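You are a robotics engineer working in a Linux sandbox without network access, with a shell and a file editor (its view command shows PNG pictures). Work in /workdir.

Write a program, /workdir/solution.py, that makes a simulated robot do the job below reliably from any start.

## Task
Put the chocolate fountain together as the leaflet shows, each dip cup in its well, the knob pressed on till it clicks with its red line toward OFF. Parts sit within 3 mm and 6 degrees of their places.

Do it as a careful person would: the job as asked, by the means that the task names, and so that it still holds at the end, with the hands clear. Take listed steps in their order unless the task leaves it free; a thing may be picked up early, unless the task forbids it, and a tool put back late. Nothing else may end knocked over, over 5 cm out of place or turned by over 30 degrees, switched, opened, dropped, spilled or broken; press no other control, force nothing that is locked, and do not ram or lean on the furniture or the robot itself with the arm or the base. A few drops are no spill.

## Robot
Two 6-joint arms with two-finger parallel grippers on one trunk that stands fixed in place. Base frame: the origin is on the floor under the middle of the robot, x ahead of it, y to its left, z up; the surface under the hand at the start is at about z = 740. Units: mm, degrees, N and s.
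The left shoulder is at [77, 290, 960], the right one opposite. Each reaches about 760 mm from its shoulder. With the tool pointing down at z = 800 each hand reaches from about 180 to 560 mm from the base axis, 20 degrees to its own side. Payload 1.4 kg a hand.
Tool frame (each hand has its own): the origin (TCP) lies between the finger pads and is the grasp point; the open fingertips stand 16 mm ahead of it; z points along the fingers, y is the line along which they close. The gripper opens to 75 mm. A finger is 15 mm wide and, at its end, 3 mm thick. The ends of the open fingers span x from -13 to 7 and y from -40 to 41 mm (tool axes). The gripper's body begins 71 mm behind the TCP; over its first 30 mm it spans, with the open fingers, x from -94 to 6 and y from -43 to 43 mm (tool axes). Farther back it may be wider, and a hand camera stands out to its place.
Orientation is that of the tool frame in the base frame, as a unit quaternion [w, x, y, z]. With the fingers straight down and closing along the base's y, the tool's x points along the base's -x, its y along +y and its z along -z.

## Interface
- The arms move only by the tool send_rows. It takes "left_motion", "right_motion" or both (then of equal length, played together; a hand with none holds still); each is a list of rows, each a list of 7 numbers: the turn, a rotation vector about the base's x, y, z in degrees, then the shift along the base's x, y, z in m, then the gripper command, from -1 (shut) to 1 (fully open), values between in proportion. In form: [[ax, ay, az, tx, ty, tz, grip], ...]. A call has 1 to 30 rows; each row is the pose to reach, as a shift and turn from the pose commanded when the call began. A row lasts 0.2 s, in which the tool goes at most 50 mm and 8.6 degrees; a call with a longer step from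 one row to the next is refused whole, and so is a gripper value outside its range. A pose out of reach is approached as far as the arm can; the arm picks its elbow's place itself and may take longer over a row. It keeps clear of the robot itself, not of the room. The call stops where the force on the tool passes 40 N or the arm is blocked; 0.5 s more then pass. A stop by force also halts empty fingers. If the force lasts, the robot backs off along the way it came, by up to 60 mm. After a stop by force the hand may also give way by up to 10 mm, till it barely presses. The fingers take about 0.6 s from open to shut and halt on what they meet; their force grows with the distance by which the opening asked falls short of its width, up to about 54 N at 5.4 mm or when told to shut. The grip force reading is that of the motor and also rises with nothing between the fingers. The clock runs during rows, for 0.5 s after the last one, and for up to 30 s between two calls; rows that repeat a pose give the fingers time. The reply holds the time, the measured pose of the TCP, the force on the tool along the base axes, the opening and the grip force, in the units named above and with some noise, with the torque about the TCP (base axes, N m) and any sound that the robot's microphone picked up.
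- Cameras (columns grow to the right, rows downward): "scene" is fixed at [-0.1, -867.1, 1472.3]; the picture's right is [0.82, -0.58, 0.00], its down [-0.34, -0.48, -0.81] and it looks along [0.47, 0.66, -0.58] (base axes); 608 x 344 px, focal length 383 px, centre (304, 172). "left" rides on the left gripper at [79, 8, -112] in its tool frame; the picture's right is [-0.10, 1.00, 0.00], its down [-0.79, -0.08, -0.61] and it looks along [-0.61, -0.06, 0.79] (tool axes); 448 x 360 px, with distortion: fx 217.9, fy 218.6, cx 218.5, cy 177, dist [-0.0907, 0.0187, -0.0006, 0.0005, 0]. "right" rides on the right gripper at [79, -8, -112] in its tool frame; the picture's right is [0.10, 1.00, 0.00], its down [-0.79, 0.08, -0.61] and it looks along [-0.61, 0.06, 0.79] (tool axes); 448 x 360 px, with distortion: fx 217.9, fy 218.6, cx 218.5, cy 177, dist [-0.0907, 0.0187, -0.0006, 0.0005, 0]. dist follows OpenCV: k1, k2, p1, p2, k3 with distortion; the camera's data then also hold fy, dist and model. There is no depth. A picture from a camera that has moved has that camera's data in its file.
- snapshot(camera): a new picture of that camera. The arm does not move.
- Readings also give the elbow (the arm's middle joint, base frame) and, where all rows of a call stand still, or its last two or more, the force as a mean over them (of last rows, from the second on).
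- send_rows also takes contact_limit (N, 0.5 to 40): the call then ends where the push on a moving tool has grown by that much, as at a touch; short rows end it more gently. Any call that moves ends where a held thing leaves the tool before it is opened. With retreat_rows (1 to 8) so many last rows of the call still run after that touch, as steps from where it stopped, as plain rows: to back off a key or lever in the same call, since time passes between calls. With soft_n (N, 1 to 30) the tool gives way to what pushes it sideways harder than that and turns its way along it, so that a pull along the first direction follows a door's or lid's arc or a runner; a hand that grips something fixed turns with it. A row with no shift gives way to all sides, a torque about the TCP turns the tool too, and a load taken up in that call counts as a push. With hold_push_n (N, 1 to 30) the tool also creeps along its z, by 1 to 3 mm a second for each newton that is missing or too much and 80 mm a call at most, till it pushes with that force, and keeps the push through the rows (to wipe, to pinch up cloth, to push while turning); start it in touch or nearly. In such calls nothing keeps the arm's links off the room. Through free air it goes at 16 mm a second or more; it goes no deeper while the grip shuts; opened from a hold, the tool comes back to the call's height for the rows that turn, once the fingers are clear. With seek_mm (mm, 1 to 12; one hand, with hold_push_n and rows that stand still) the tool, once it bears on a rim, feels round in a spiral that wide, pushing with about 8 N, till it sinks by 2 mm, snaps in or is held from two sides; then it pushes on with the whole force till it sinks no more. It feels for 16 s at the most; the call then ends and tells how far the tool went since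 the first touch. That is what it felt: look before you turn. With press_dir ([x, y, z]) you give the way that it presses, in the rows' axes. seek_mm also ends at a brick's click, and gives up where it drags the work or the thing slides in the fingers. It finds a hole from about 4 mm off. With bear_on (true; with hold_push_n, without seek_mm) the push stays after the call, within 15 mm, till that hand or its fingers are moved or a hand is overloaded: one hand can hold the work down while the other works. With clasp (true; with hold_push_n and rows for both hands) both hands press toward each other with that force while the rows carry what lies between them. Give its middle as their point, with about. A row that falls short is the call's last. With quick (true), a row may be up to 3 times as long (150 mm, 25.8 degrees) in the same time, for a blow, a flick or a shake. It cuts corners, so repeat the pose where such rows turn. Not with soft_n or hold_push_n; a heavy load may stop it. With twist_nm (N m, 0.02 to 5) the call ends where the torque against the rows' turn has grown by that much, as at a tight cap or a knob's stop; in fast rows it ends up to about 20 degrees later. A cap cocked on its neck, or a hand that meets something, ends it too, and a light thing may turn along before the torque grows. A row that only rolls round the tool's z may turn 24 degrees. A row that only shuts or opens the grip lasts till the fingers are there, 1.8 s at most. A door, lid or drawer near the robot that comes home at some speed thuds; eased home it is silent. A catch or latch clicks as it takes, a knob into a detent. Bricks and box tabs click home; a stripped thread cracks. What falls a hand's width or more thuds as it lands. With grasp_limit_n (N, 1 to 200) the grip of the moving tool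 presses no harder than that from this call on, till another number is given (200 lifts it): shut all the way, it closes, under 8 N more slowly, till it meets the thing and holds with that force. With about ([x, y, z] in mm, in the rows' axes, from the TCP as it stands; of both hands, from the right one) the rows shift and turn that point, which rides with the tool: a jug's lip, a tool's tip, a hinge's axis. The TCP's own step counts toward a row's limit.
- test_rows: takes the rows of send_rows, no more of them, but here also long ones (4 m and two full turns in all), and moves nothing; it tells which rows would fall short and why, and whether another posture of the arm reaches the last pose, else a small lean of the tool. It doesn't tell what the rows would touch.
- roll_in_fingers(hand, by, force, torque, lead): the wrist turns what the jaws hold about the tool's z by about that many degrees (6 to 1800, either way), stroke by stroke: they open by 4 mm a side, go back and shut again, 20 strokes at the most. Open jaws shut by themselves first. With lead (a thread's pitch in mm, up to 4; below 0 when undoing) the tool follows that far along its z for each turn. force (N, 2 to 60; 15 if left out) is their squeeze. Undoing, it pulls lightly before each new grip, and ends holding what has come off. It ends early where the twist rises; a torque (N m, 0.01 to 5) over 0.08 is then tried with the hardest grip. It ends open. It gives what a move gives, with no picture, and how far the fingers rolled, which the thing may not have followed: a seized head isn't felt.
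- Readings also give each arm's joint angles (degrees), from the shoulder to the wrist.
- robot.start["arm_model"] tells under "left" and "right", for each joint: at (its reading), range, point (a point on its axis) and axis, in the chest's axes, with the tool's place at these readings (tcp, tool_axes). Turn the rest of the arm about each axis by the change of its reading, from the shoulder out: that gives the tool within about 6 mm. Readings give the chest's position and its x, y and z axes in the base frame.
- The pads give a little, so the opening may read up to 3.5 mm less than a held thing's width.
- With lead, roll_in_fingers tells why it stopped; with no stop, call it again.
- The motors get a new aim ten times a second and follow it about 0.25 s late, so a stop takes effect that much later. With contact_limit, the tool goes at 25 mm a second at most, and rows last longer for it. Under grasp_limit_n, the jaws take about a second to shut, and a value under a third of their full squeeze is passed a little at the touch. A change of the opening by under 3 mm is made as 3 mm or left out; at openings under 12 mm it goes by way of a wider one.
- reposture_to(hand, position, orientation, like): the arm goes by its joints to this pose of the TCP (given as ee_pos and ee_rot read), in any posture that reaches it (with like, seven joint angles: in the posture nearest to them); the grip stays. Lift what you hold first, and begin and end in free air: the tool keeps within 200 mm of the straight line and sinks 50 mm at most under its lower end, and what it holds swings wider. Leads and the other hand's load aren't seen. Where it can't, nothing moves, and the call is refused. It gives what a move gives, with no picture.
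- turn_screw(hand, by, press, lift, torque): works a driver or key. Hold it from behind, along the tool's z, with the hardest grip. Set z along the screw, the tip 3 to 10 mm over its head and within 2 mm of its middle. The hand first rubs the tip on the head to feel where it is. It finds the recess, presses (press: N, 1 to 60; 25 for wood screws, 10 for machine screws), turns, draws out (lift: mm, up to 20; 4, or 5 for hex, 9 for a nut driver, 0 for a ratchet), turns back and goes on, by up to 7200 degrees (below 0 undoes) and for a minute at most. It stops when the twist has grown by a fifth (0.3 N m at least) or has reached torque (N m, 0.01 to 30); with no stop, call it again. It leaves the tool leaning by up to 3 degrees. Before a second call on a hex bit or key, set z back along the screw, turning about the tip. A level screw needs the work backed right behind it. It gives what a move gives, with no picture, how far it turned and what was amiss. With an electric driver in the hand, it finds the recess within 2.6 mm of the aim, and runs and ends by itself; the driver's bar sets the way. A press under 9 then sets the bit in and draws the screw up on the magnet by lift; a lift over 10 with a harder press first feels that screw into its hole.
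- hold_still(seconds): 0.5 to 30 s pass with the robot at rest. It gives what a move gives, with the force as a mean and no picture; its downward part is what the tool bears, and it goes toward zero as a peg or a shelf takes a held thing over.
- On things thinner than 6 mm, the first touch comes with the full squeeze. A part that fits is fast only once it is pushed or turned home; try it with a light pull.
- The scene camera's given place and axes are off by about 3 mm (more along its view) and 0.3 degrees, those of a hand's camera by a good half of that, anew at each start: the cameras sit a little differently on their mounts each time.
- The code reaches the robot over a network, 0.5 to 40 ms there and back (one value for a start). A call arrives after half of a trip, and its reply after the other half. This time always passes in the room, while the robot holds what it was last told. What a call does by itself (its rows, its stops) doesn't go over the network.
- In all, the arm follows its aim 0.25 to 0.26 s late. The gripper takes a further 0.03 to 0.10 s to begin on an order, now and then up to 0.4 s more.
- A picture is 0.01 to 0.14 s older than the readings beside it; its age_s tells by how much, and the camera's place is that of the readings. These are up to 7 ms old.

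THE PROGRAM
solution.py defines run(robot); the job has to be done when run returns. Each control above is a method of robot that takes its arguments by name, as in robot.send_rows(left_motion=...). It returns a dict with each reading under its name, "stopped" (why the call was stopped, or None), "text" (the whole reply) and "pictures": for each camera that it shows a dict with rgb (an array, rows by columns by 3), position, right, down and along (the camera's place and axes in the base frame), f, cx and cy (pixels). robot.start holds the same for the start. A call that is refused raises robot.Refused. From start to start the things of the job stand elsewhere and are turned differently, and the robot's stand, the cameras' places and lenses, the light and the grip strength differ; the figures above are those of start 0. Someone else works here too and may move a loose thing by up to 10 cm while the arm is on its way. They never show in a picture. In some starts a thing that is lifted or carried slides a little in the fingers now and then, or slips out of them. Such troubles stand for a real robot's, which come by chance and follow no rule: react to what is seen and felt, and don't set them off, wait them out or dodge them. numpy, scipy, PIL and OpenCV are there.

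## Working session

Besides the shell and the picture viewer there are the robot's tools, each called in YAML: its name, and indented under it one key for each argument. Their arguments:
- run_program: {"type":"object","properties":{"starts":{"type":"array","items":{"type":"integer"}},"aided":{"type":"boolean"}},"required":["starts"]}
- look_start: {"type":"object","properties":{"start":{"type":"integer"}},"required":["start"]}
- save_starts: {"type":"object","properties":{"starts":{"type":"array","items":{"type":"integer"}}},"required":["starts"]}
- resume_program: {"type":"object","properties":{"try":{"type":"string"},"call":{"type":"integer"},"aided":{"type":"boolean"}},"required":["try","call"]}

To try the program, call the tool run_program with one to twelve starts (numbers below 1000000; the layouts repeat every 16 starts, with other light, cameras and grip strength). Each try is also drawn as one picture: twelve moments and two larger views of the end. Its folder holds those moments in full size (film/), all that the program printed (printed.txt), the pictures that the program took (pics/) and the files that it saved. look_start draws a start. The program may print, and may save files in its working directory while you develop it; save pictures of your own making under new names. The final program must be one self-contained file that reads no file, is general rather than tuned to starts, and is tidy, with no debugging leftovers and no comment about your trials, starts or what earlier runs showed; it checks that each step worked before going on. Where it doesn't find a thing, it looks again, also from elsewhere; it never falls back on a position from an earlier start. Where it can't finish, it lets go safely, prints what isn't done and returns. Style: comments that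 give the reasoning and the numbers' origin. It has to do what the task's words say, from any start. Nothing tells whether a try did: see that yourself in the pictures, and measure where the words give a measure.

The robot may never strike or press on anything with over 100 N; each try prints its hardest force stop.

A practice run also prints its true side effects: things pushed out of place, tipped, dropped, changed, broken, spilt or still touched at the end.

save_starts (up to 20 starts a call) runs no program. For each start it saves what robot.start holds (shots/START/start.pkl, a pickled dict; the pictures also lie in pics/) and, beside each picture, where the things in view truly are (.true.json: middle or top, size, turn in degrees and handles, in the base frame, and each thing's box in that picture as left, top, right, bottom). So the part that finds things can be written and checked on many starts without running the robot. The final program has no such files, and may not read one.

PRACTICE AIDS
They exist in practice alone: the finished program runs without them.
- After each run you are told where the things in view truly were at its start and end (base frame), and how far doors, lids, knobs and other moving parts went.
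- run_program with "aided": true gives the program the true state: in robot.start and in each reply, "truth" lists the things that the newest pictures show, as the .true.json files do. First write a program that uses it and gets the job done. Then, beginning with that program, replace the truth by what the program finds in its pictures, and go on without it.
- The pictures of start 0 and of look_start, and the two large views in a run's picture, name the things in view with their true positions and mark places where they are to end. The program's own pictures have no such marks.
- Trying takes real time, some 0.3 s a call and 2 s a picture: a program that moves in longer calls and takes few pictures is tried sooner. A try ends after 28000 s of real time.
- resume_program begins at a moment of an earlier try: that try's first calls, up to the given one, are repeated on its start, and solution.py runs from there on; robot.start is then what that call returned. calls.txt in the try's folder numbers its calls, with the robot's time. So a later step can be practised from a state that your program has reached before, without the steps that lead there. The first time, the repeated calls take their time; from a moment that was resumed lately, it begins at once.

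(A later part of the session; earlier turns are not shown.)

```bash
cd /workdir; cat src/s6_plan.py
```

```text
# ---------------------------------------------------------------- planning

GRIP_POINT = np.array([3.0, 0.0, 10.0])  # a part's axis goes through here, near the fingers' ends
AMPLE = 25.0                             # mm of room that is enough
BARRED, HOPELESS = 1e3, 1e6              # costs of a pose that is just impossible, and far from possible
TILTS = np.arange(0, 91, 5)
HEADINGS = np.arange(0, 360, 10)
# Places in the tool frame that the camera sees well: ahead of the fingers, and beside them.
VIEW_SPOTS = np.array([(45, 0, 60), (45, 0, 110), (45, 0, 160), (20, 85, 50), (20, -85, 50), (10, 110, 100), (10, -110, 100)])
# The table; the robot's platform, and the arms' feet and the pole on it (as test_rows tells them).
FURNITURE = (Block((1000, 2000, 40), Pose([650, 0, TABLE_Z - 40])),
             Block((320, 980, 280), Pose([0, 0, 600])),
             Block((240, 720, 170), Pose([0, 0, 880])))


# Where a part is taken or left: with the fingers so far open, and going so far straight up.
Site = collections.namedtuple("Site", "kind place gap lift")


@functools.lru_cache(maxsize=None)
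def hand_balls(gap):
    """Balls (x, y, z in the tool frame, and radius) that cover the hand and its camera."""
    fingers = np.vstack([finger_points(gap, 1), finger_points(gap, -1)])
    rail = [(x, y * max(31, gap / 2 + 13), z, 15) for x in np.linspace(-6, -81, 5)
            for y in np.linspace(-1, 1, 5) for z in (-75, -92)]
    motor = [(-44, 0, -120, 38), (-44, 0, -160, 42)]
    camera = [(15, 0, -130, 14), (40, 0, -128, 13), (62, 0, -125, 13), (86, 8, -121, 17), (86, -8, -121, 17)]
    return np.vstack([np.c_[fingers, np.zeros(len(fingers))], rail, motor, camera])


def load_balls(kind, pose):
    """Points on a carried part that has this pose in the tool frame."""
    lines = [solid.pose.to_world(line[0][::3]) for solid in kind.solids for line in solid.edges(np.array([1e4, 0, 0]))]
    points = pose.to_world(np.vstack(lines))
    return np.c_[points, np.full(len(points), 2.0)]


def grasp_pose(kind, place, heading, tilt):
    axes = tool_axes(heading, tilt)
    return Pose(place + kind.grip_height * UP - axes @ GRIP_POINT, axes)


def hover_pose(grasp):
    """Back from a grasp, where the fingers are clear of the part and the camera sees all of it."""
    return grasp.shifted(-60 * grasp.R[:, 2] - 50 * grasp.R[2, 2] * UP)


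def taking_gap(kind):
    return min(kind.width + 20, 75)


def leaving_gap(kind):
    return kind.width + 12


class Planner:
    """Chooses grasps and ways that are in reach and clear of what the world holds now."""

    def __init__(self, world, without=(), other_arm=None, other_postures=()):
        self.world = world
        self.solids = world.solids(without) + [(block, block.pose) for block in FURNITURE + world.overhang]
        for q in (world.q[other_arm], *other_postures) if other_arm else ():
            # The robot itself stops an arm 40 to 60 mm short of the other.
            arm = Balls(self.arm_balls(other_arm, q, hand_balls(50)) + [0, 0, 0, 55])
            self.solids.append((arm, arm.pose))
        self.origins = np.array([pose.p for _, pose in self.solids])
        self.bounds = np.array([solid.bound for solid, _ in self.solids])

    def arm_balls(self, side, q, balls):
        """The hand's balls in the room, and some more for the forearm, the wrist and the motor that stands out from it."""
        frames = self.world.link_frames(side, q)[0]
        links = np.vstack([np.linspace(frames[3].p, frames[4].p, 6), frames[5].to_world([0 * UP, 70 * UP])])
        return np.c_[np.vstack([frames[-1].to_world(balls[:, :3]), links]), np.r_[balls[:, 3], [45.0] * len(links)]]

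    def gaps(self, side, q, balls):
        """The arm's distance from each solid, up to AMPLE."""
        balls = self.arm_balls(side, q, balls)
        centres, radii = balls[:, :3], balls[:, 3]
        near = cdist(self.origins, centres) - self.bounds[:, None] - radii < AMPLE
        gaps = np.full(len(self.solids), AMPLE)
        for index in np.flatnonzero(near.any(1)):
            (solid, pose), some = self.solids[index], near[index]
            gaps[index] = (solid.distance(pose.to_local(centres[some])) - radii[some]).min(initial=AMPLE)
        return gaps

    def pose_cost(self, side, poses, balls):
        """Grows as the arm nears a joint's limit or a solid in any of these poses.

        It is over BARRED where the arm can't be, and still tells by how much, so that a search finds its way out.
        """
        chain, margin, slack, gaps = self.world.chains[side], 99.0, 45.0, AMPLE
        for pose in poses:
            if chain.margin(chain.solve(pose)) < -40:  # more than the arm's errors can make up for
                return HOPELESS
            q = self.world.joints_for(side, pose, rounds=2)
            margin, slack = min(margin, chain.margin(q)), min(slack, chain.slack(q))
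            if margin < -20:
                return HOPELESS
            gaps = np.minimum(gaps, self.gaps(side, q, balls))
            lack = max(0.0, -margin) / 2 + max(0.0, -gaps.min())
            if lack > 12:
                return HOPELESS
        tight = np.maximum(0.0, 6 - np.r_[margin, gaps])
        return (max(0.0, 22 - margin)**2 / 45 + (45 - slack)**2 / 100 + 1.5 * max(0.0, 12 - slack)**2
                + ((AMPLE - gaps)**2).sum() / AMPLE + 3 * tight @ tight + BARRED * (lack > 0) * (1 + lack))

    def site_cost(self, site, side, grasp):
        """The cost of taking or leaving a part at this site, with the hand in this pose."""
        swing = wrap(bearing(grasp.R[:, 1]) - 90 - bearing(site.place - self.world.chains[side].foot))
        hover = hover_pose(grasp)
        poses = grasp, hover, grasp.shifted(site.lift * UP), grasp.shifted((hover.p - grasp.p) / 2)
        return self.pose_cost(side, poses, hand_balls(site.gap)) + abs(swing) / 30

    def grasp_cost(self, site, side, tilt, heading):
        least, best, most = site.kind.tilts
        if abs(wrap(heading - bearing(site.place - self.world.chains[side].foot))) > 100 - 0.6 * tilt or not least <= tilt <= most:
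            return HOPELESS
        return self.site_cost(site, side, grasp_pose(site.kind, site.place, heading, tilt)) + ((tilt - best) / 15)**2

    def grasp_costs(self, site):
        """The same by side, tilt and heading."""
        return np.array([[[self.grasp_cost(site, side, tilt, heading) for heading in HEADINGS]
                          for tilt in TILTS] for side in SIDES])

    def polish(self, sites, side, angles, rigid):
        """The cost, tilt and two headings of the best way between two sites that is near these angles.

        If rigid, the headings keep their difference.
        """
        def cost(angles):
            return sum(self.grasp_cost(site, side, angles[0], heading) for site, heading in zip(sites, angles[1:]))

        ways = np.array([(1, 0, 0), (0, 2, 2)] if rigid else [(1, 0, 0), (0, 2, 0), (0, 0, 2)], float)
        fit = minimize(lambda steps: cost(angles + steps @ ways), np.zeros(len(ways)), method="Nelder-Mead",
                       options={"initial_simplex": 2 * np.eye(len(ways) + 1)[:, 1:], "maxfev": 70, "xatol": 0.1, "fatol": 0.1})
        return fit.fun, *(angles + fit.x @ ways)

    def viewpoints(self, side, target, balls):
        """Poses, the best first, from which the hand's camera has a near view of the target."""
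        found = []
        for tilt, swing, spot in itertools.product(range(5, 81, 15), range(-75, 76, 15), VIEW_SPOTS):
            axes = tool_axes(bearing(target - self.world.chains[side].foot) + swing, tilt)
            pose = Pose(target - axes @ spot, axes)
            cost = self.pose_cost(side, [pose], balls)
            if cost < BARRED:
                found.append((cost + np.linalg.norm(spot - self.world.mounts[side].p) / 20, pose))
        return sorted(found, key=lambda offer: offer[0])

    def sweep(self, side, start, goal):
        """Poses from start to goal in even steps of distance, heading and height from the arm's foot."""
        foot = self.world.chains[side].foot
        ends = np.array([(np.hypot(*(pose.p - foot)[:2]), bearing(pose.p - foot), pose.p[2]) for pose in (start, goal)])
        first, last = about_z(-ends[0, 1]) @ start.R, about_z(-ends[1, 1]) @ goal.R
        length = max(np.linalg.norm(goal.p - start.p) / 25, np.linalg.norm(start.twist_to(goal)[3:]) / 6)
        poses = []
        for share in np.linspace(0, 1, int(length) + 2)[1:]:
            radius, heading, height = ends[0] + share * (ends[1] - ends[0])
            poses.append(Pose(foot * [1, 1, 0] + about_z(heading) @ [radius, 0, height],
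                              about_z(heading) @ turn(share * turn_vector(last @ first.T)) @ first))
        return poses

    def raised(self, side, pose, height, radius):
        """The pose taken up to this height and in to this radius, or as near to it as is in reach."""
        chain = self.world.chains[side]
        offset = (pose.p - chain.foot) * [1, 1, 0]
        for change in (0, -10, -20, 20, -35, -50, 50, -75, -100, 100, -140, -180):
            out = unit(offset) * (min(np.linalg.norm(offset), radius) + change)
            via = Pose(chain.foot * [1, 1, 0] + out + max(height, pose.p[2]) * UP, pose.R)
            q = self.world.joints_for(side, via)
            if chain.margin(q) > 2 and chain.slack(q) > 5:
                return via
        return pose

    def route(self, side, goal, balls):
        """Legs (lists of joint angles) to the goal: up, across and down. None if no way is clear.

        The way across is over the height of all loose parts, as one may have been moved unseen.
        """
        start, chain = self.world.hand(side), self.world.chains[side]
        lowest = min((balls[:, :3] @ pose.R[2] - balls[:, 3]).min() for pose in (start, goal))
        floor = TABLE_Z + 75 - lowest if np.linalg.norm((goal.p - start.p)[:2]) > 60 else 0.0
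        at_ends = np.minimum(*(self.gaps(side, self.world.joints_for(side, pose), balls) for pose in (start, goal)))
        wanted, best, least_lack = np.minimum(at_ends - 3, 22.0), None, 12.0
        base, rng = max(floor, min(start.p[2], goal.p[2])), np.random.default_rng(0)
        # The plain ways come first; then the same again and again, with ever wider random swerves at both ends.
        for swerve, rise, radius in itertools.product(range(50), (0, 40, 90, 150, 220, 300), (999, 450, 340)):
            swerves = rng.normal(size=(2, 6)) * [20, 20, 0, 0, 0, 5] * min(1.5 * swerve, 4.5)
            stops = [start, *(self.raised(side, pose.twisted(twist), base + rise, radius)
                              for pose, twist in zip((start, goal), swerves)), goal]
            sweeps = [self.sweep(side, a, b) for a, b in zip(stops, stops[1:]) if np.linalg.norm(a.twist_to(b)) > 0.5]
            lack = 0.0
            for pose in itertools.chain(*sweeps):
                q = self.world.joints_for(side, pose)
                gaps = self.gaps(side, q, balls)
                lack = max(lack, (wanted - gaps).max())
                if lack >= least_lack or chain.margin(q) < -3 or (gaps < np.minimum(wanted, 5)).any():
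                    break
            else:
                best, least_lack = sweeps, lack
            if best is not None and least_lack <= 2 * swerve:
                return [[self.world.joints_for(side, pose) for pose in sweep] for sweep in best]
        return None


def pair_costs(take, leave):
    """For each turn of the part (in steps of HEADINGS), the cost of the best way to carry it over."""
    return np.array([(take + np.roll(leave, -step, axis=2)).min() for step in range(len(HEADINGS))])


def best_pair(take, leave, step):
    """The side of the best way with that turn, and its tilt and headings for taking and leaving."""
    total = take + np.roll(leave, -step, axis=2)
    side, tilt, heading = np.unravel_index(total.argmin(), total.shape)
    return SIDES[side], np.array([TILTS[tilt], HEADINGS[heading], HEADINGS[heading] + HEADINGS[step]], float)
```

```bash
cd /workdir; cat src/s4_world.py
```

```text
# --------------------------------------------------------------- estimator

class Thing:
    """A thing in the room. Its pose is `anchor`, nudged by its six numbers of the state.

    The anchor is given in its carrier's frame: the room (None), a hand's side or another thing.
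    """

    def __init__(self, name, slot):
        self.name, self.kind, self.slot = name, KINDS[name], slot
        self.anchor = self.carrier = None
        self.mark = None  # of the knob: degrees from its own x to its red line


class Fit(dict):
    """For each side's picture and each thing in it: the length of its edges that fit, and of all (in 4 pixels)."""

    def length(self, which):
        return sum(total for pair, (_, total) in self.items() if which in pair)

    def share(self, which):
        """The share that fits, of a thing's edges or of those in a side's picture."""
        return sum(fitting for pair, (fitting, _) in self.items() if which in pair) / max(self.length(which), 1e-9)


class World:
    """One Kalman filter over the arms' errors and the poses of all things.

    The hands are read up to a centimetre and some degrees from where they are,
    while the parts have about a millimetre of play. So each picture is matched
    edge by edge to the shapes above, which tells both where the things are and
    how the readings err.
    """

    FOOT_DOUBT = (7.0, 1.0)    # mm and degrees by which an arm's foot may differ from the model
    LINK_DOUBT = (2.0, 0.7)    # the same for each link
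    JOINT_DOUBT = 3.0          # degrees by which a joint's zero may be off
    SAG_DOUBT = 2.0            # degrees a pitch joint gives under an arm reaching 500 mm
    MOUNT_DOUBT = (1.5, 0.25)  # the hand camera's mount
    REST_DOUBT = (0.7, 0.2)    # what the model leaves over; it changes with the posture
    EDGE_DOUBT = 1.0           # pixels, for an edge point with no other within 4 pixels
    JOINT_AXES = (2, 1, 1, 1, 2, 0)

    def __init__(self, chains, mounts, names):
        self.chains, self.mounts = chains, mounts
        self.q = dict.fromkeys(SIDES, np.zeros(6))  # the joint readings now, and at the last look
        self.looked = self.q.copy()
        self.overhang = ()  # blocks that hang over the table
        doubts = []

        def slot(values):
            doubts.extend(values)
            return np.arange(len(doubts) - len(values), len(doubts))

        link_doubts = np.tile(np.repeat(self.LINK_DOUBT, 3), (7, 1))
        link_doubts[0] = np.repeat(self.FOOT_DOUBT, 3)
        link_doubts[np.arange(1, 7), np.add(self.JOINT_AXES, 3)] = self.JOINT_DOUBT
        self.links = {side: np.array([slot(row) for row in link_doubts]) for side in SIDES}
        self.sag = {side: slot([self.SAG_DOUBT] * 3) for side in SIDES}
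        self.mount = {side: slot(np.repeat(self.MOUNT_DOUBT, 3)) for side in SIDES}
        self.rest = {side: slot(np.repeat(self.REST_DOUBT, 3)) for side in SIDES}
        self.things = [Thing(name, slot(np.zeros(6))) for name in names]
        self.state, self.spread = np.zeros(len(doubts)), np.diag(np.square(doubts))

    def __getitem__(self, name):
        return next(thing for thing in self.things if thing.name == name)

    def known(self):
        return [thing for thing in self.things if thing.anchor is not None]

    def put(self, thing, anchor, doubt, carrier=None):
        """Start a thing's estimate afresh."""
        thing.anchor, thing.carrier = anchor, carrier
        self.state[thing.slot] = self.spread[thing.slot] = self.spread[:, thing.slot] = 0.0
        self.loosen(thing.slot, doubt)

    def loosen(self, slot, doubt):
        """Add doubt: for each number of the slot, or along each row of a matrix."""
        ways = np.diag(doubt) if np.ndim(doubt) == 1 else doubt
        self.spread[np.ix_(slot, slot)] += ways.T @ ways

    def fading(self, side, q):
        """The share of the last look's leftover error that holds at these joint angles: it fades over some 20 degrees."""
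        return np.exp(-np.linalg.norm(q - self.looked[side]) / 20.0)

    def note_look(self, side):
        slot, kept = self.rest[side], self.fading(side, self.q[side])
        self.state[slot] *= kept
        self.spread[slot] *= kept
        self.spread[:, slot] *= kept
        self.loosen(slot, np.repeat(self.REST_DOUBT, 3) * np.sqrt(1 - kept**2))
        self.looked[side] = self.q[side]

    # Each frame comes with its effect: the twist it makes for a change of the state.

    def nudge(self, pose, effect, slot, share=1.0):
        pose, effect = pose.nudged(share * self.state[slot]), effect.copy()
        effect[:, slot] += share * pose.leverage()
        return pose, effect

    def link_frames(self, side, q):
        """Where the links truly are at these readings, and the load on each pitch joint."""
        chain = self.chains[side]
        slopes = np.radians(np.cumsum(q[1:4]) - [90.0, 90.0 + chain.STRAIGHT, 90.0])
        spans = np.cos(slopes) * [chain.UPPER, chain.FORE, chain.WRIST + 60.0]  # out to the hand's mass
        loads = np.cumsum(spans[::-1])[::-1] / 500.0
        errors = self.state[self.links[side]]
        errors[2:5, 4] += loads * self.state[self.sag[side]]
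        return chain.frames(q, errors), loads

    def joints_for(self, side, pose, rounds=3):
        """The joint readings at which the hand truly has this pose."""
        chain = self.chains[side]
        q = chain.solve(pose)
        for _ in range(rounds):
            true = self.link_frames(side, q)[0][-1].nudged(self.fading(side, q) * self.state[self.rest[side]])
            q = chain.solve(pose @ true.inverse() @ chain.pose(q))
        return q

    def hand_frame(self, side, q=None):
        q = self.q[side] if q is None else q
        frames, loads = self.link_frames(side, q)
        effect = np.zeros((6, len(self.state)))
        for frame, slot in zip(frames, self.links[side]):
            effect[:, slot] = frame.leverage()
        effect[:, self.sag[side]] = effect[:, self.links[side][2:5, 4]] * loads
        return self.nudge(frames[-1], effect, self.rest[side], self.fading(side, q))

    def camera_frame(self, side, q=None):
        hand, effect = self.hand_frame(side, q)
        return self.nudge(hand @ self.mounts[side], effect, self.mount[side])

    def frame(self, thing):
        if thing.carrier is None:
            return self.nudge(thing.anchor, np.zeros((6, len(self.state))), thing.slot)
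        pose, effect = self.hand_frame(thing.carrier) if thing.carrier in SIDES else self.frame(thing.carrier)
        return self.nudge(pose @ thing.anchor, effect, thing.slot)

    def pose(self, thing):
        return self.frame(thing)[0]

    def hand(self, side):
        return self.hand_frame(side)[0]

    def camera(self, picture):
        return self.camera_frame(picture.side, picture.q)[0]

    def solids(self, without=()):
        """Every known thing's solids with their poses."""
        poses = [(thing, self.pose(thing)) for thing in self.known() if thing not in without]
        return [(solid, pose @ solid.pose) for thing, pose in poses for solid in thing.kind.solids]

    def hidden(self, points, eye, solids):
        rays, hidden = unit(eye - points), np.zeros(len(points), bool)
        for solid, pose in solids:
            hidden |= solid.hides(pose.to_local(points), rays @ pose.R)
        return hidden

    def visible_edges(self, picture, things):
        """For each thing, the edge points that the picture should show and their steps, in its frame."""
        camera, solids, edges = self.camera(picture), self.solids(), {}
        for thing in things:
            if thing.name == "leaflet":  # its print has too many false edges; it is only kept clear of
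                continue
            pose = self.pose(thing)
            lines = [(solid.pose.to_world(points), steps @ solid.pose.R.T) for solid in thing.kind.solids
                     for points, steps in solid.edges((pose @ solid.pose).to_local(camera.p))]
            points, steps = (np.vstack(part) for part in zip(*lines))
            keep = picture.shows(picture.project(camera, pose.to_world(points)))
            keep[keep] = ~self.hidden(pose.to_world(points[keep]), camera.p, solids)
            if keep.sum() >= 8:
                edges[thing] = points[keep], steps[keep]
        return edges

    def drawn(self, picture, thing, points, steps):
        """Where a thing's edge points lie in the picture, their normals, and how much edge each stands for."""
        camera, pose = self.camera(picture), self.pose(thing)
        pixels = picture.project(camera, pose.to_world(points))
        strides = picture.project(camera, pose.to_world(points + steps)) - pixels
        return pixels, unit(strides[:, ::-1] * [-1, 1]), np.minimum(np.linalg.norm(strides, axis=1) / 4.0, 1.0)

    def pixel_rows(self, picture, thing, points, normals):
        """How far each of the thing's points moves along its normal in the picture, per unit of the state."""
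        (camera, camera_effect), (pose, effect) = self.camera_frame(picture.side, picture.q), self.frame(thing)
        points = pose.to_world(points)
        moves = picture.project(camera, points + 0.01 * np.eye(3)[:, None]) - picture.project(camera, points)
        gradient = (moves * normals).sum(-1).T / 0.01
        return np.c_[gradient, np.radians(np.cross(points, gradient))] @ (effect - camera_effect)

    def weigh_in(self, prior, rows, misses, weights, tolerance):
        """Set the state from the prior and these measurements, with outliers weighed down.

        Returns the spread that goes with it.
        """
        misses, trust = misses + rows @ (self.state - prior), weights
        for softness in (4.0, 2.0, 1.0, 1.0):
            trust = weights / (1 + ((misses - rows @ (self.state - prior)) / (softness * tolerance))**2)
            spread = np.linalg.solve(np.eye(len(prior)) + self.spread @ (rows.T * trust) @ rows, self.spread)
            self.state = prior + spread @ rows.T @ (trust * misses)
        return (spread + spread.T) / 2

    def match(self, pictures, things, rough=False, start=None):
        """Fit the state to the edges of these things, in one picture or one from each hand.

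        A rough fit goes by their outlines against the table alone, and reaches three times as far.
        With a start, a state that is known to be near, only the edges next to that are taken.
        """
        self.q.update({picture.side: picture.q for picture in pictures})
        for side in SIDES:
            self.note_look(side)
        prior, spread, fit = self.state.copy(), self.spread, Fit()
        self.state = prior if start is None else start
        edges = [(picture, *seen) for picture in pictures for seen in self.visible_edges(picture, things).items()]
        scale, most = 3.0 if rough else 1.0, 7.0 if start is None else 3.0
        for least in (3.0, 2.0, 1.5, 1.5) if edges else ():
            found = []
            for picture, thing, (points, steps) in edges:
                pixels, normals, lengths = self.drawn(picture, thing, points, steps)
                rows = self.pixel_rows(picture, thing, points, normals)
                reach = np.clip(2.5 * np.sqrt(np.abs(((rows @ spread) * rows).sum(1))), least * scale, most * scale)
                misses, clear = (picture.find_outline(thing.kind.colour, pixels, normals, reach) if rough
                                 else picture.find_edges(pixels, normals, reach))
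                fit[picture.side, thing] = lengths @ ((np.abs(misses) < scale) * np.minimum(2.5 * clear, 1)), lengths.sum()
                found.append((rows, misses, clear * lengths / (scale * self.EDGE_DOUBT)**2))
            spread = self.weigh_in(prior, *(np.concatenate(part) for part in zip(*found)), 0.6 * scale)
        self.spread = spread
        return fit

    def search(self, pictures, things, slot, ways):
        """The state, changed in this slot by up to about twice these ways, that best lays the edges along the pictures' grain.

        Random changes are tried, and then more like the best of them, on an ever less blurred grain.
        """
        state, pixels = self.state, []
        for picture in pictures:
            edges, drawings = self.visible_edges(picture, things), []
            for way in (*ways, np.zeros(6)):
                self.state = state.copy()
                self.state[slot] += way
                drawings.append([np.concatenate(part) for part in
                                 zip(*(self.drawn(picture, thing, *edges[thing]) for thing in edges))])
            if edges:
                at, normals, lengths = drawings.pop()
                doubled = (normals @ [1, 1j])**2 * lengths
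                pixels.append((picture, at, np.array([drawing[0] - at for drawing in drawings]), np.c_[doubled.real, doubled.imag]))
        rng, best = np.random.default_rng(0), np.vstack([np.eye(len(ways)), -np.eye(len(ways))]) * np.sqrt(len(ways))
        for blur in (4.0, 4.0, 3.0, 2.0, 1.5, 1.0, 1.0):
            tries = rng.multivariate_normal(best.mean(0), np.cov(best.T) + 0.003 * np.eye(len(ways)), 500)
            scores = -0.1 * (tries**2).sum(1)
            for picture, at, moves, wanted in pixels:
                grain = cv2.GaussianBlur(picture.grain, (0, 0), blur) * np.sqrt(blur)
                scores += (lookup(grain, at + np.tensordot(tries, moves, 1)) * wanted).sum((1, 2))
            best = tries[np.argsort(-scores)[:40]]
        self.state, state = state, state.copy()
        state[slot] += best[0] @ ways
        return state

    def track(self, pictures, suspects):
        """Match all things, and where that goes badly, see whether something has jumped.

        The suspects are sides, whose arms may err more than was thought, and things that may
        have shifted, each with the ways in which it can. A jump has to fit clearly better,
        except for an arm near its full reach, which often falls short of its readings.
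        """
        self.q.update({picture.side: picture.q for picture in pictures})
        for side in SIDES:
            self.note_look(side)
        prior = self.state.copy(), self.spread.copy()
        fit = self.match(pictures, self.known())
        for suspect, ways in suspects:
            stretched = suspect in SIDES and self.q[suspect][2] < 45
            if fit.length(suspect) < 6 or fit.share(suspect) > 0.75 and not stretched:
                continue
            slot = self.rest[suspect] if suspect in SIDES else suspect.slot
            shown = [picture for picture in pictures if picture.side == suspect or suspect not in SIDES]
            start = self.search(shown, [thing for thing in self.known() if suspect in (thing, thing.carrier, *SIDES)], slot, ways)
            kept, (self.state, self.spread) = (self.state, self.spread), (array.copy() for array in prior)
            self.loosen(slot, ways)
            loosened = self.state.copy(), self.spread.copy()
            other = self.match(pictures, self.known(), start=start)
            print("  jump?", getattr(suspect, "name", suspect), "%.2f -> %.2f of %.0f" % (fit.share(suspect), other.share(suspect), fit.length(suspect)), (self.state - kept[0])[slot])  #dbg
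            if other.share(suspect) > max(0.5, fit.share(suspect) + (-0.02 if stretched else 0.08 + 5 / fit.length(suspect))):
                print("  JUMP")  #dbg
                fit, prior = other, loosened
            else:
                self.state, self.spread = kept
        return fit

    def refit(self, pictures, thing, anchors, doubt):
        """Start a thing afresh from each anchor and keep the best fit. Returns the share of edges that fit."""
        before, fits = (self.state, self.spread), []
        for anchor in anchors:
            self.state, self.spread = (array.copy() for array in before)
            self.put(thing, anchor, doubt, thing.carrier)
            fits.append((self.match(pictures, [thing]).share(thing), anchor, self.state, self.spread))
        share, thing.anchor, self.state, self.spread = max(fits, key=lambda fit: fit[0])
        return share

    def local(self, thing):
        """The thing's pose in its carrier's frame."""
        return thing.anchor.nudged(self.state[thing.slot])

    def grip_doubt(self, part):
        """The ways in which a held part can slide between the pads or swing about their line, each by about 1 mm."""
        x, y, z = self.local(part).R  # the tool's axes in the part's frame
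        # The knob is too small for its lean to be seen well, and the auger's foot is far from the fingers.
        turns = np.array([y, np.cross(y, UP) / 3]) / (30.0 if part.kind.radius > 15 else 200.0)
        return np.block([[np.array([x, y / 4, z]), np.zeros((3, 3))],
                         [np.cross(part.kind.grip_height * UP, turns), np.degrees(turns)]])
```

```bash
cd /workdir; cat src/s2_shapes.py; cat dev/spy.py
```

```text
# ------------------------------------------------------------------ shapes

class Lathe:
    """A solid of revolution about z.

    Its section is a run of (radius, height, shows) corners that goes up the
    inside and down the outside; a corner that shows is seen as a ring.
    """

    def __init__(self, corners, place=(0, 0, 0)):
        corners = np.array(corners, float)
        self.pose = Pose(place)
        self.corners, self.rings = corners[:, :2], corners[corners[:, 2] > 0, :2]
        self.start, self.end = self.corners[:-1], self.corners[1:].copy()
        self.end[self.end[:, 1] == self.start[:, 1], 1] -= 0.01  # a flat face is a very flat cone
        self.slope = (self.end[:, 0] - self.start[:, 0]) / (self.end[:, 1] - self.start[:, 1])
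        self.low = np.minimum(self.start[:, 1], self.end[:, 1])
        self.high = np.maximum(self.start[:, 1], self.end[:, 1])
        self.bound = np.hypot(*self.corners.T).max()

    def edges(self, eye):
        """Points on the rings and on the outline seen from eye, and the step from each to the next."""
        lines = []
        for radius, height in self.rings:
            angles = np.linspace(0, 2 * np.pi, int(np.clip(1.6 * radius, 16, 56)), endpoint=False)
            out = np.c_[np.cos(angles), np.sin(angles), 0 * angles] * radius
            lines.append((out + height * UP, np.cross(UP, out) * angles[1]))
        for start, end, slope in zip(self.start, self.end, self.slope):
            grazing = (start[0] + slope * (eye[2] - start[1])) / np.hypot(*eye[:2])
            if start[1] - end[1] > 4 and abs(grazing) < 0.95:
                for angle in np.arctan2(eye[1], eye[0]) + np.arccos(grazing) * np.array([1, -1]):
                    axes = np.array([[np.cos(angle), np.sin(angle), 0], UP])
                    lines.append(line_points(start @ axes, end @ axes, 3.0))
        return lines

    def hides(self, points, rays):
        """Whether the ray from each point meets the solid (a quadratic for each cone)."""
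        radius = self.start[:, 0] + self.slope * (points[:, 2:] - self.start[:, 1])
        growth = self.slope * rays[:, 2:]
        a = (rays[:, :2]**2).sum(1, keepdims=True) - growth**2 + 1e-12
        b = (points[:, :2] * rays[:, :2]).sum(1, keepdims=True) - radius * growth
        square = b**2 - a * ((points[:, :2]**2).sum(1, keepdims=True) - radius**2)
        way = (-b + np.sqrt(np.abs(square)) * np.array([1, -1])[:, None, None]) / a
        height = points[:, 2:] + way * rays[:, 2:]
        return ((square > 0) & (way > 2.0) & (height >= self.low) & (height <= self.high)).any((0, 2))

    def distance(self, points):
        """Each point's distance from the surface; below 0 within its outside."""
        offsets = np.c_[np.hypot(points[:, 0], points[:, 1]), points[:, 2]][:, None] - self.start
        sides = self.end - self.start
        shares = (offsets[..., 0] * sides[:, 0] + offsets[..., 1] * sides[:, 1]) / (sides**2).sum(1)
        gaps = np.hypot(*(offsets - shares.clip(0, 1)[..., None] * sides).T).min(0, initial=np.inf)
        within = ((points[:, 2:] > self.low) & (points[:, 2:] < self.high)
                  & (offsets[..., 0] < self.slope * offsets[..., 1])).any(1)
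        return np.where(within, -gaps, gaps)


class Block:
    """A box that stands on the origin of its frame."""

    def __init__(self, size, pose=None):
        self.size = np.array(size, float)
        self.pose = (pose or Pose([0, 0, 0])) @ Pose(UP * self.size / 2)
        self.bound = np.linalg.norm(self.size) / 2

    def edges(self, eye):
        corners = np.array(list(itertools.product((-0.5, 0.5), repeat=3))) * self.size
        return [line_points(a, b, 10.0) for a, b in itertools.combinations(corners, 2)
                if (a != b).sum() == 1 and np.linalg.norm(a - b) > 20]

    def hides(self, points, rays):
        ways = (self.size / 2 * np.array([1, -1])[:, None, None] - points) / (rays + 1e-12)
        return ways.max(0).min(1) > np.maximum(ways.min(0).max(1), 0.0) + 1.0

    def distance(self, points):
        beyond = np.abs(points) - self.size / 2
        return np.linalg.norm(beyond.clip(0), axis=1) + beyond.max(1).clip(None, 0)


class Balls:
    """Balls (x, y, z and radius) that are only to be kept clear of."""

    def __init__(self, balls):
        self.pose = Pose(balls[:, :3].mean(0))
        self.centres, self.radii = balls[:, :3] - self.pose.p, balls[:, 3]
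        self.bound = (np.linalg.norm(self.centres, axis=1) + self.radii).max()

    def edges(self, eye):
        return []

    def hides(self, points, rays):
        return np.zeros(len(points), bool)

    def distance(self, points):
        return (cdist(points, self.centres) - self.radii).min(1)


def line_points(start, end, spacing):
    count = max(2, int(np.linalg.norm(end - start) / spacing))
    step = (end - start) / count
    return start + (np.arange(count)[:, None] + 0.5) * step, np.tile(step, (count, 1))


class Kind:
    """What a thing looks like, and how it is held: by this width, at this height, with the hand so tilted.

    Tilts are the least, the best and the most. At about 25 degrees the camera has its best
    view of a held part and its seat; at 10 a push goes straight through the soft wrist.
    """

    def __init__(self, colour, solids, width=None, grip_height=None, tilts=(0, 25, 65)):
        self.colour, self.solids = colour, solids
        self.width, self.grip_height, self.tilts = width, grip_height, tilts
        points = np.vstack([solid.pose.to_world(line[0]) for solid in solids
                            for line in solid.edges(np.array([1e4, 0, 0]))])
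        self.radius, self.height = np.hypot(*points[:, :2].T).max(), points[:, 2].max()


# The sizes (mm) were measured in close pictures from the hand cameras.
SPIGOT = 8.0                          # each part of the tower sinks this far over the one below
PLATE = (170.0, 320.0, 26.0)          # base frame of the fountain: x points away from the knob
HOUSING_X, HOUSING_TOP = 18.0, 74.0
SHAFT_X = -66.2
WELLS = {"teal cup": (40.0, 118.2), "pink cup": (-40.0, 118.2),    # the leaflet's FROM ABOVE
         "purple cup": (40.0, -118.2), "yellow cup": (-40.0, -118.2)}
IN_HOLDER = (0.0, 0.0, 8.0)           # where the auger's foot stands in its holder
LEAFLET_LEAN = 27.0
COUNTER_Z = 1088.0                    # the underside of the kitchen counter, which is 42 mm thick
RED_LINE_Z = 17.6                     # over the knob's foot


def tube(height, *below, radius=21.0):
    """The tower's tube, with its spigot on top and these corners under its shoulder."""
    shoulder = height - SPIGOT
    return Lathe([(12.2, 0, 0), (12.2, height, 1), (16.4, height - 0.2, 1), (16.4, shoulder, 1),
                  (radius, shoulder, 1), *below])


def tier(radius):
    return Kind("pale", [tube(32, (21, 10.7, 1), (radius, 1.6, 1), (radius, 0, 0))], 42, 21)


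def cup(colour):
    section = [(0, 3, 0), (19, 3, 0), (22.3, 46, 0), (23.2, 47, 1), (24.25, 46, 0), (20.8, 1.2, 1)]
    return Kind(colour, [Lathe(section)], 48, 36)


KINDS = {
    "base": Kind("dark", [
        Block(PLATE),
        Lathe([(12, 50, 0), (12, HOUSING_TOP, 1), (16.6, HOUSING_TOP, 1), (16.6, 66, 1), (49.6, 66, 1),
               (56.5, 53.5, 1), (56.5, 36.6, 1), (56.5, 26, 0)], (HOUSING_X, 0, 0)),
        Lathe([(0, 36, 0), (3, 36, 0), (3, 26, 0)], (SHAFT_X, 0, 0)),
        *[Lathe([(22.4, PLATE[2], 1)], (x, y, 0)) for x, y in WELLS.values()]]),
    "leaflet": Kind("pale", [Block((1, 420, 297), Pose([0, 0, 0], turn([0, LEAFLET_LEAN, 0])))]),
    "holder": Kind("wood", [Block((80, 80, 8)), Block((44, 44, 52), Pose([0, 0, 8]))]),
    "knob": Kind("pale", [Lathe([(0, 17.4, 0), (9.6, 17.4, 1), (10.9, 15.2, 1), (11.4, 0, 1)])], 22, 13, (0, 10, 65)),
    "basin": Kind("pale", [tube(58, (21, 2.6, 1)),
                           Lathe([(21, 2, 0), (54, 2, 0), (71.1, 33, 1), (75.5, 33, 1), (56, 0, 0)])],
                  42, 44),
    "long sleeve": Kind("dark", [tube(44, (20.7, 0, 1), radius=20.7)], 42, 24),
    "short sleeve": Kind("pale", [tube(30, (21, 0, 1))], 42, 16),
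    "large tier": tier(56), "medium tier": tier(46), "small tier": tier(36),
    "crown": Kind("dark", [Lathe([(6.5, 13, 0), (6.5, 16, 1), (18, 16, 1), (25, 26, 1), (27, 26, 1),
                                  (26.5, 15, 1), (21, 15, 0), (21, 0, 1)])], 54, 21),
    "auger": Kind("pale", [Lathe([(0, 233, 0), (6, 233, 1), (6, 5, 0), (10.4, 5, 1), (10.4, 0, 0)]),
                           Balls(np.array([(0, 0, z, 12) for z in range(15, 195, 10)]))],  # its thin flights
                  12, 224, (60, 70, 90)),
    **{name: cup(name.split()[0]) for name in WELLS},
}


def finger_points(gap, side):
    """Points on one finger, a wedge, in the tool frame; its outline is from the other hand's camera."""
    points = []
    for z in (16, 8, 0, -10, -20, -30, -40, -51, -62):
        back, thickness = (np.interp(-z, (-16, 0, 40, 62), values) for values in ((-3, -13, -55, -94), (3, 6, 19, 27)))
        points += [(x, side * (gap / 2 + y), z) for x in np.linspace(7, back, int((39 - back) / 16))
                   for y in (0, thickness)]
    return np.array(points)


# ---- dev only
import pickle,builtins,traceback,os
np.set_printoptions(precision=1,suppress=True,linewidth=220)
_OUT=open("out.txt","w");_LOG=[];_HOOK=[None]
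def print(*a):
    _OUT.write(" ".join(str(x) for x in a)+"\n");_OUT.flush()
_TN={'fountain base':'base','fountain basin':'basin','long tower sleeve':'long sleeve','short tower sleeve':'short sleeve','large fountain tier':'large tier','medium fountain tier':'medium tier','small fountain tier':'small tier','fountain auger':'auger','fountain crown':'crown','control knob':'knob','fountain leaflet':'leaflet','auger holder':'holder',**{c+' dip cup':c+' cup' for c in('pink','teal','yellow','purple')}}
_TRUTH={}
def extras(r): return {k:v for k,v in r.items() if not k.startswith(('left_','right_','left joints','right joints','chest','clock','pictures','text','truth','stopped','arm_model','stops so far'))}
def _strip(r):
    r=dict(r)
    if r.get('pictures'): r['pictures']={k:{a:b for a,b in v.items() if a!='rgb'} for k,v in r['pictures'].items()}
    return r
class Spy:
    def __init__(s,robot): s._r=robot;s.start=robot.start;s.Refused=robot.Refused;_LOG.append(('start',{},_strip(robot.start)))
    def __getattr__(s,n):
        def f(**k):
            r=getattr(s._r,n)(**k);_LOG.append((n,k,_strip(r)))
            if n=='snapshot':
                _TRUTH['now']=r.get('truth') or []
                for t in _TRUTH['now']:
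                    if t['name']=='fountain base':_TRUTH['base']=t
            e={a:b for a,b in extras(r).items() if 'mean' not in a}
            if e and n!='snapshot':print('  [%d]'%(len(_LOG)-1),e)
            return r
        return f
def debug(job,pictures,fit,thing):
    picture=pictures[-1];w=job.world;s='  #%d %s'%(len(_LOG)-1,' '.join('%s%.2f'%(p.side[0],fit.share(p.side)) for p in pictures))
    s+=' base %.2f rest %s'%(fit.share(job.base),w.state[w.rest[picture.side]][:3])
    low=[(t.name,round(float(fit.share(t)),2)) for t in w.known() if fit.length(t)>15 and fit.share(t)<.35 and t is not thing and t.name not in('auger','holder')]
    if thing is not None and thing.anchor is not None:
        B=w.pose(job.base);P=B.inverse()@w.pose(thing);c=P.to_world(UP*thing.kind.height/2)
        s+=' | %s %.2f/%.0f nudge %s seat %s lean %.1f'%(thing.name[:6],fit.share(thing),fit.length(thing),w.state[thing.slot][:5],P.p-job.seat(thing),P.lean())
        tb=_TRUTH.get('base');T=[t for t in _TRUTH.get('now',[]) if _TN.get(t['name'])==thing.name]
        if tb and T:
            TB=Pose(tb['centre'][:2]+[740],about_z(tb['yaw']+90));t=min(T,key=lambda t:np.linalg.norm(TB.to_local(t['centre'])-c))
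            s+=' | err %s tilt %s'%(c-TB.to_local(t['centre']),t['tilt'])
            if thing.name=='knob':s+=' yaw %.0f'%wrap(t['yaw']-tb['yaw'])
    print(s,low or '')
_EV=[];_DEPTH=[0]
def _wrap(name):
    g=getattr(World,name)
    def enc(a):
        if isinstance(a,Thing):return ('T',int(a.slot[0]))
        if isinstance(a,Picture):return ('P',a.call,a.side,a.q,a.gap)
        if isinstance(a,Pose):return ('F',a.p.copy(),a.R.copy())
        if isinstance(a,list):return [enc(x) for x in a]
        if isinstance(a,tuple):return ('U',[enc(x) for x in a])
        return a
    def f(self,*a,**k):
        if not _DEPTH[0]:_EV.append(('q',len(_LOG)-1,dict(self.q),{}));_EV.append((name,len(_LOG)-1,[enc(x) for x in a],{i:enc(x) for i,x in k.items()}))
        _DEPTH[0]+=1
        try:return g(self,*a,**k)
        finally:_DEPTH[0]-=1
    setattr(World,name,f)
for _n in('put','loosen','match','refit','track'):_wrap(_n)
_pi=Picture.__init__
def _init(s,data,side,q,gap,mount):_pi(s,data,side,q,gap,mount);s.call=len(_LOG)-1;s.gap=gap
Picture.__init__=_init
_fa=find_all
def find_all(w,pics):
    _DEPTH[0]+=1;_fa(w,pics);_DEPTH[0]-=1
    for t in w.known():_EV.append(('put',len(_LOG)-1,[('T',int(t.slot[0])),('F',t.anchor.p,t.anchor.R),np.zeros(6)],{}))
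    _EV.append(('state',len(_LOG)-1,[w.state.copy(),w.spread.copy(),dict(w.q),dict(w.looked)],{}))
class Quit(Exception):pass
def dropped(job,part):
    p=job.world.pose(part);r=job.arms.robot.snapshot(camera='scene')
    print('  DROPPED from',p.p,[(t['centre'],t['tilt']) for t in r.get('truth') or [] if _TN.get(t['name'])==part.name])
def checkpoint(job,part):
    w,a=job.world,job.arms;F=lambda p:p and (p.p,p.R)
    pickle.dump(dict(call=len(_LOG)-1,state=w.state,spread=w.spread,q=w.q,looked=w.looked,overhang=[(b.size,b.pose.p) for b in w.overhang],things=[(F(t.anchor),w.things.index(t.carrier) if isinstance(t.carrier,Thing) else t.carrier,t.mark) for t in w.things],
      aim={s:F(p) for s,p in a.aim.items()},mounts={s:F(p) for s,p in w.mounts.items()},opening=a.opening,lag=a.lag,hue=a.table_hue,table=job.table,truth=_TRUTH,chest=a.robot.start['chest position']),open('ck%d.pkl'%job.parts.index(part),'wb'))
    print('@',job.parts.index(part),'call',len(_LOG)-1)
def restore(robot,path):
    d=pickle.load(open(path,'rb'));robot.start=dict(robot.start);robot.start['chest position']=d['chest']
    robot.start['pictures']={s:dict(position=[0,0,0],right=[1,0,0],down=[0,1,0],along=[0,0,1]) for s in SIDES}
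    job=Job(robot);w,a=job.world,job.arms;w.state,w.spread,w.q=d['state'],d['spread'],d['q'];w.looked=d.get('looked',dict(w.q));F=lambda p:p and Pose(*p)
    for t,(an,c,m) in zip(w.things,d['things']):t.anchor,t.carrier,t.mark=F(an),w.things[c] if isinstance(c,int) else c,m
    a.aim={s:F(p) for s,p in d['aim'].items()};w.mounts.update({s:F(p) for s,p in d['mounts'].items()});a.opening,a.lag,a.table_hue,job.table=d['opening'],d['lag'],d['hue'],d['table'];_TRUTH.update(d['truth'])
    w.overhang=tuple(Block(s,Pose(p-UP*s/2)) for s,p in d['overhang'])
    _LOG[0][2]['mounts']=d['mounts'];_EV.clear()
    for t in w.known():_EV.append(('put',0,[('T',int(t.slot[0])),('F',t.anchor.p,t.anchor.R),np.zeros(6),('T',int(t.carrier.slot[0])) if isinstance(t.carrier,Thing) else t.carrier],{}))
    _EV.append(('state',0,[w.state.copy(),w.spread.copy(),dict(w.q),dict(w.looked)],{}))
    return job
_run=run
def run(robot):
    try:_run(Spy(robot))
    except Exception:
        print(traceback.format_exc());builtins.print(traceback.format_exc()[-400:])
    finally:
        if not _HOOK[0]:pickle.dump(_LOG,open('calls.pkl','wb'));pickle.dump(_EV,open('events.pkl','wb'))
```

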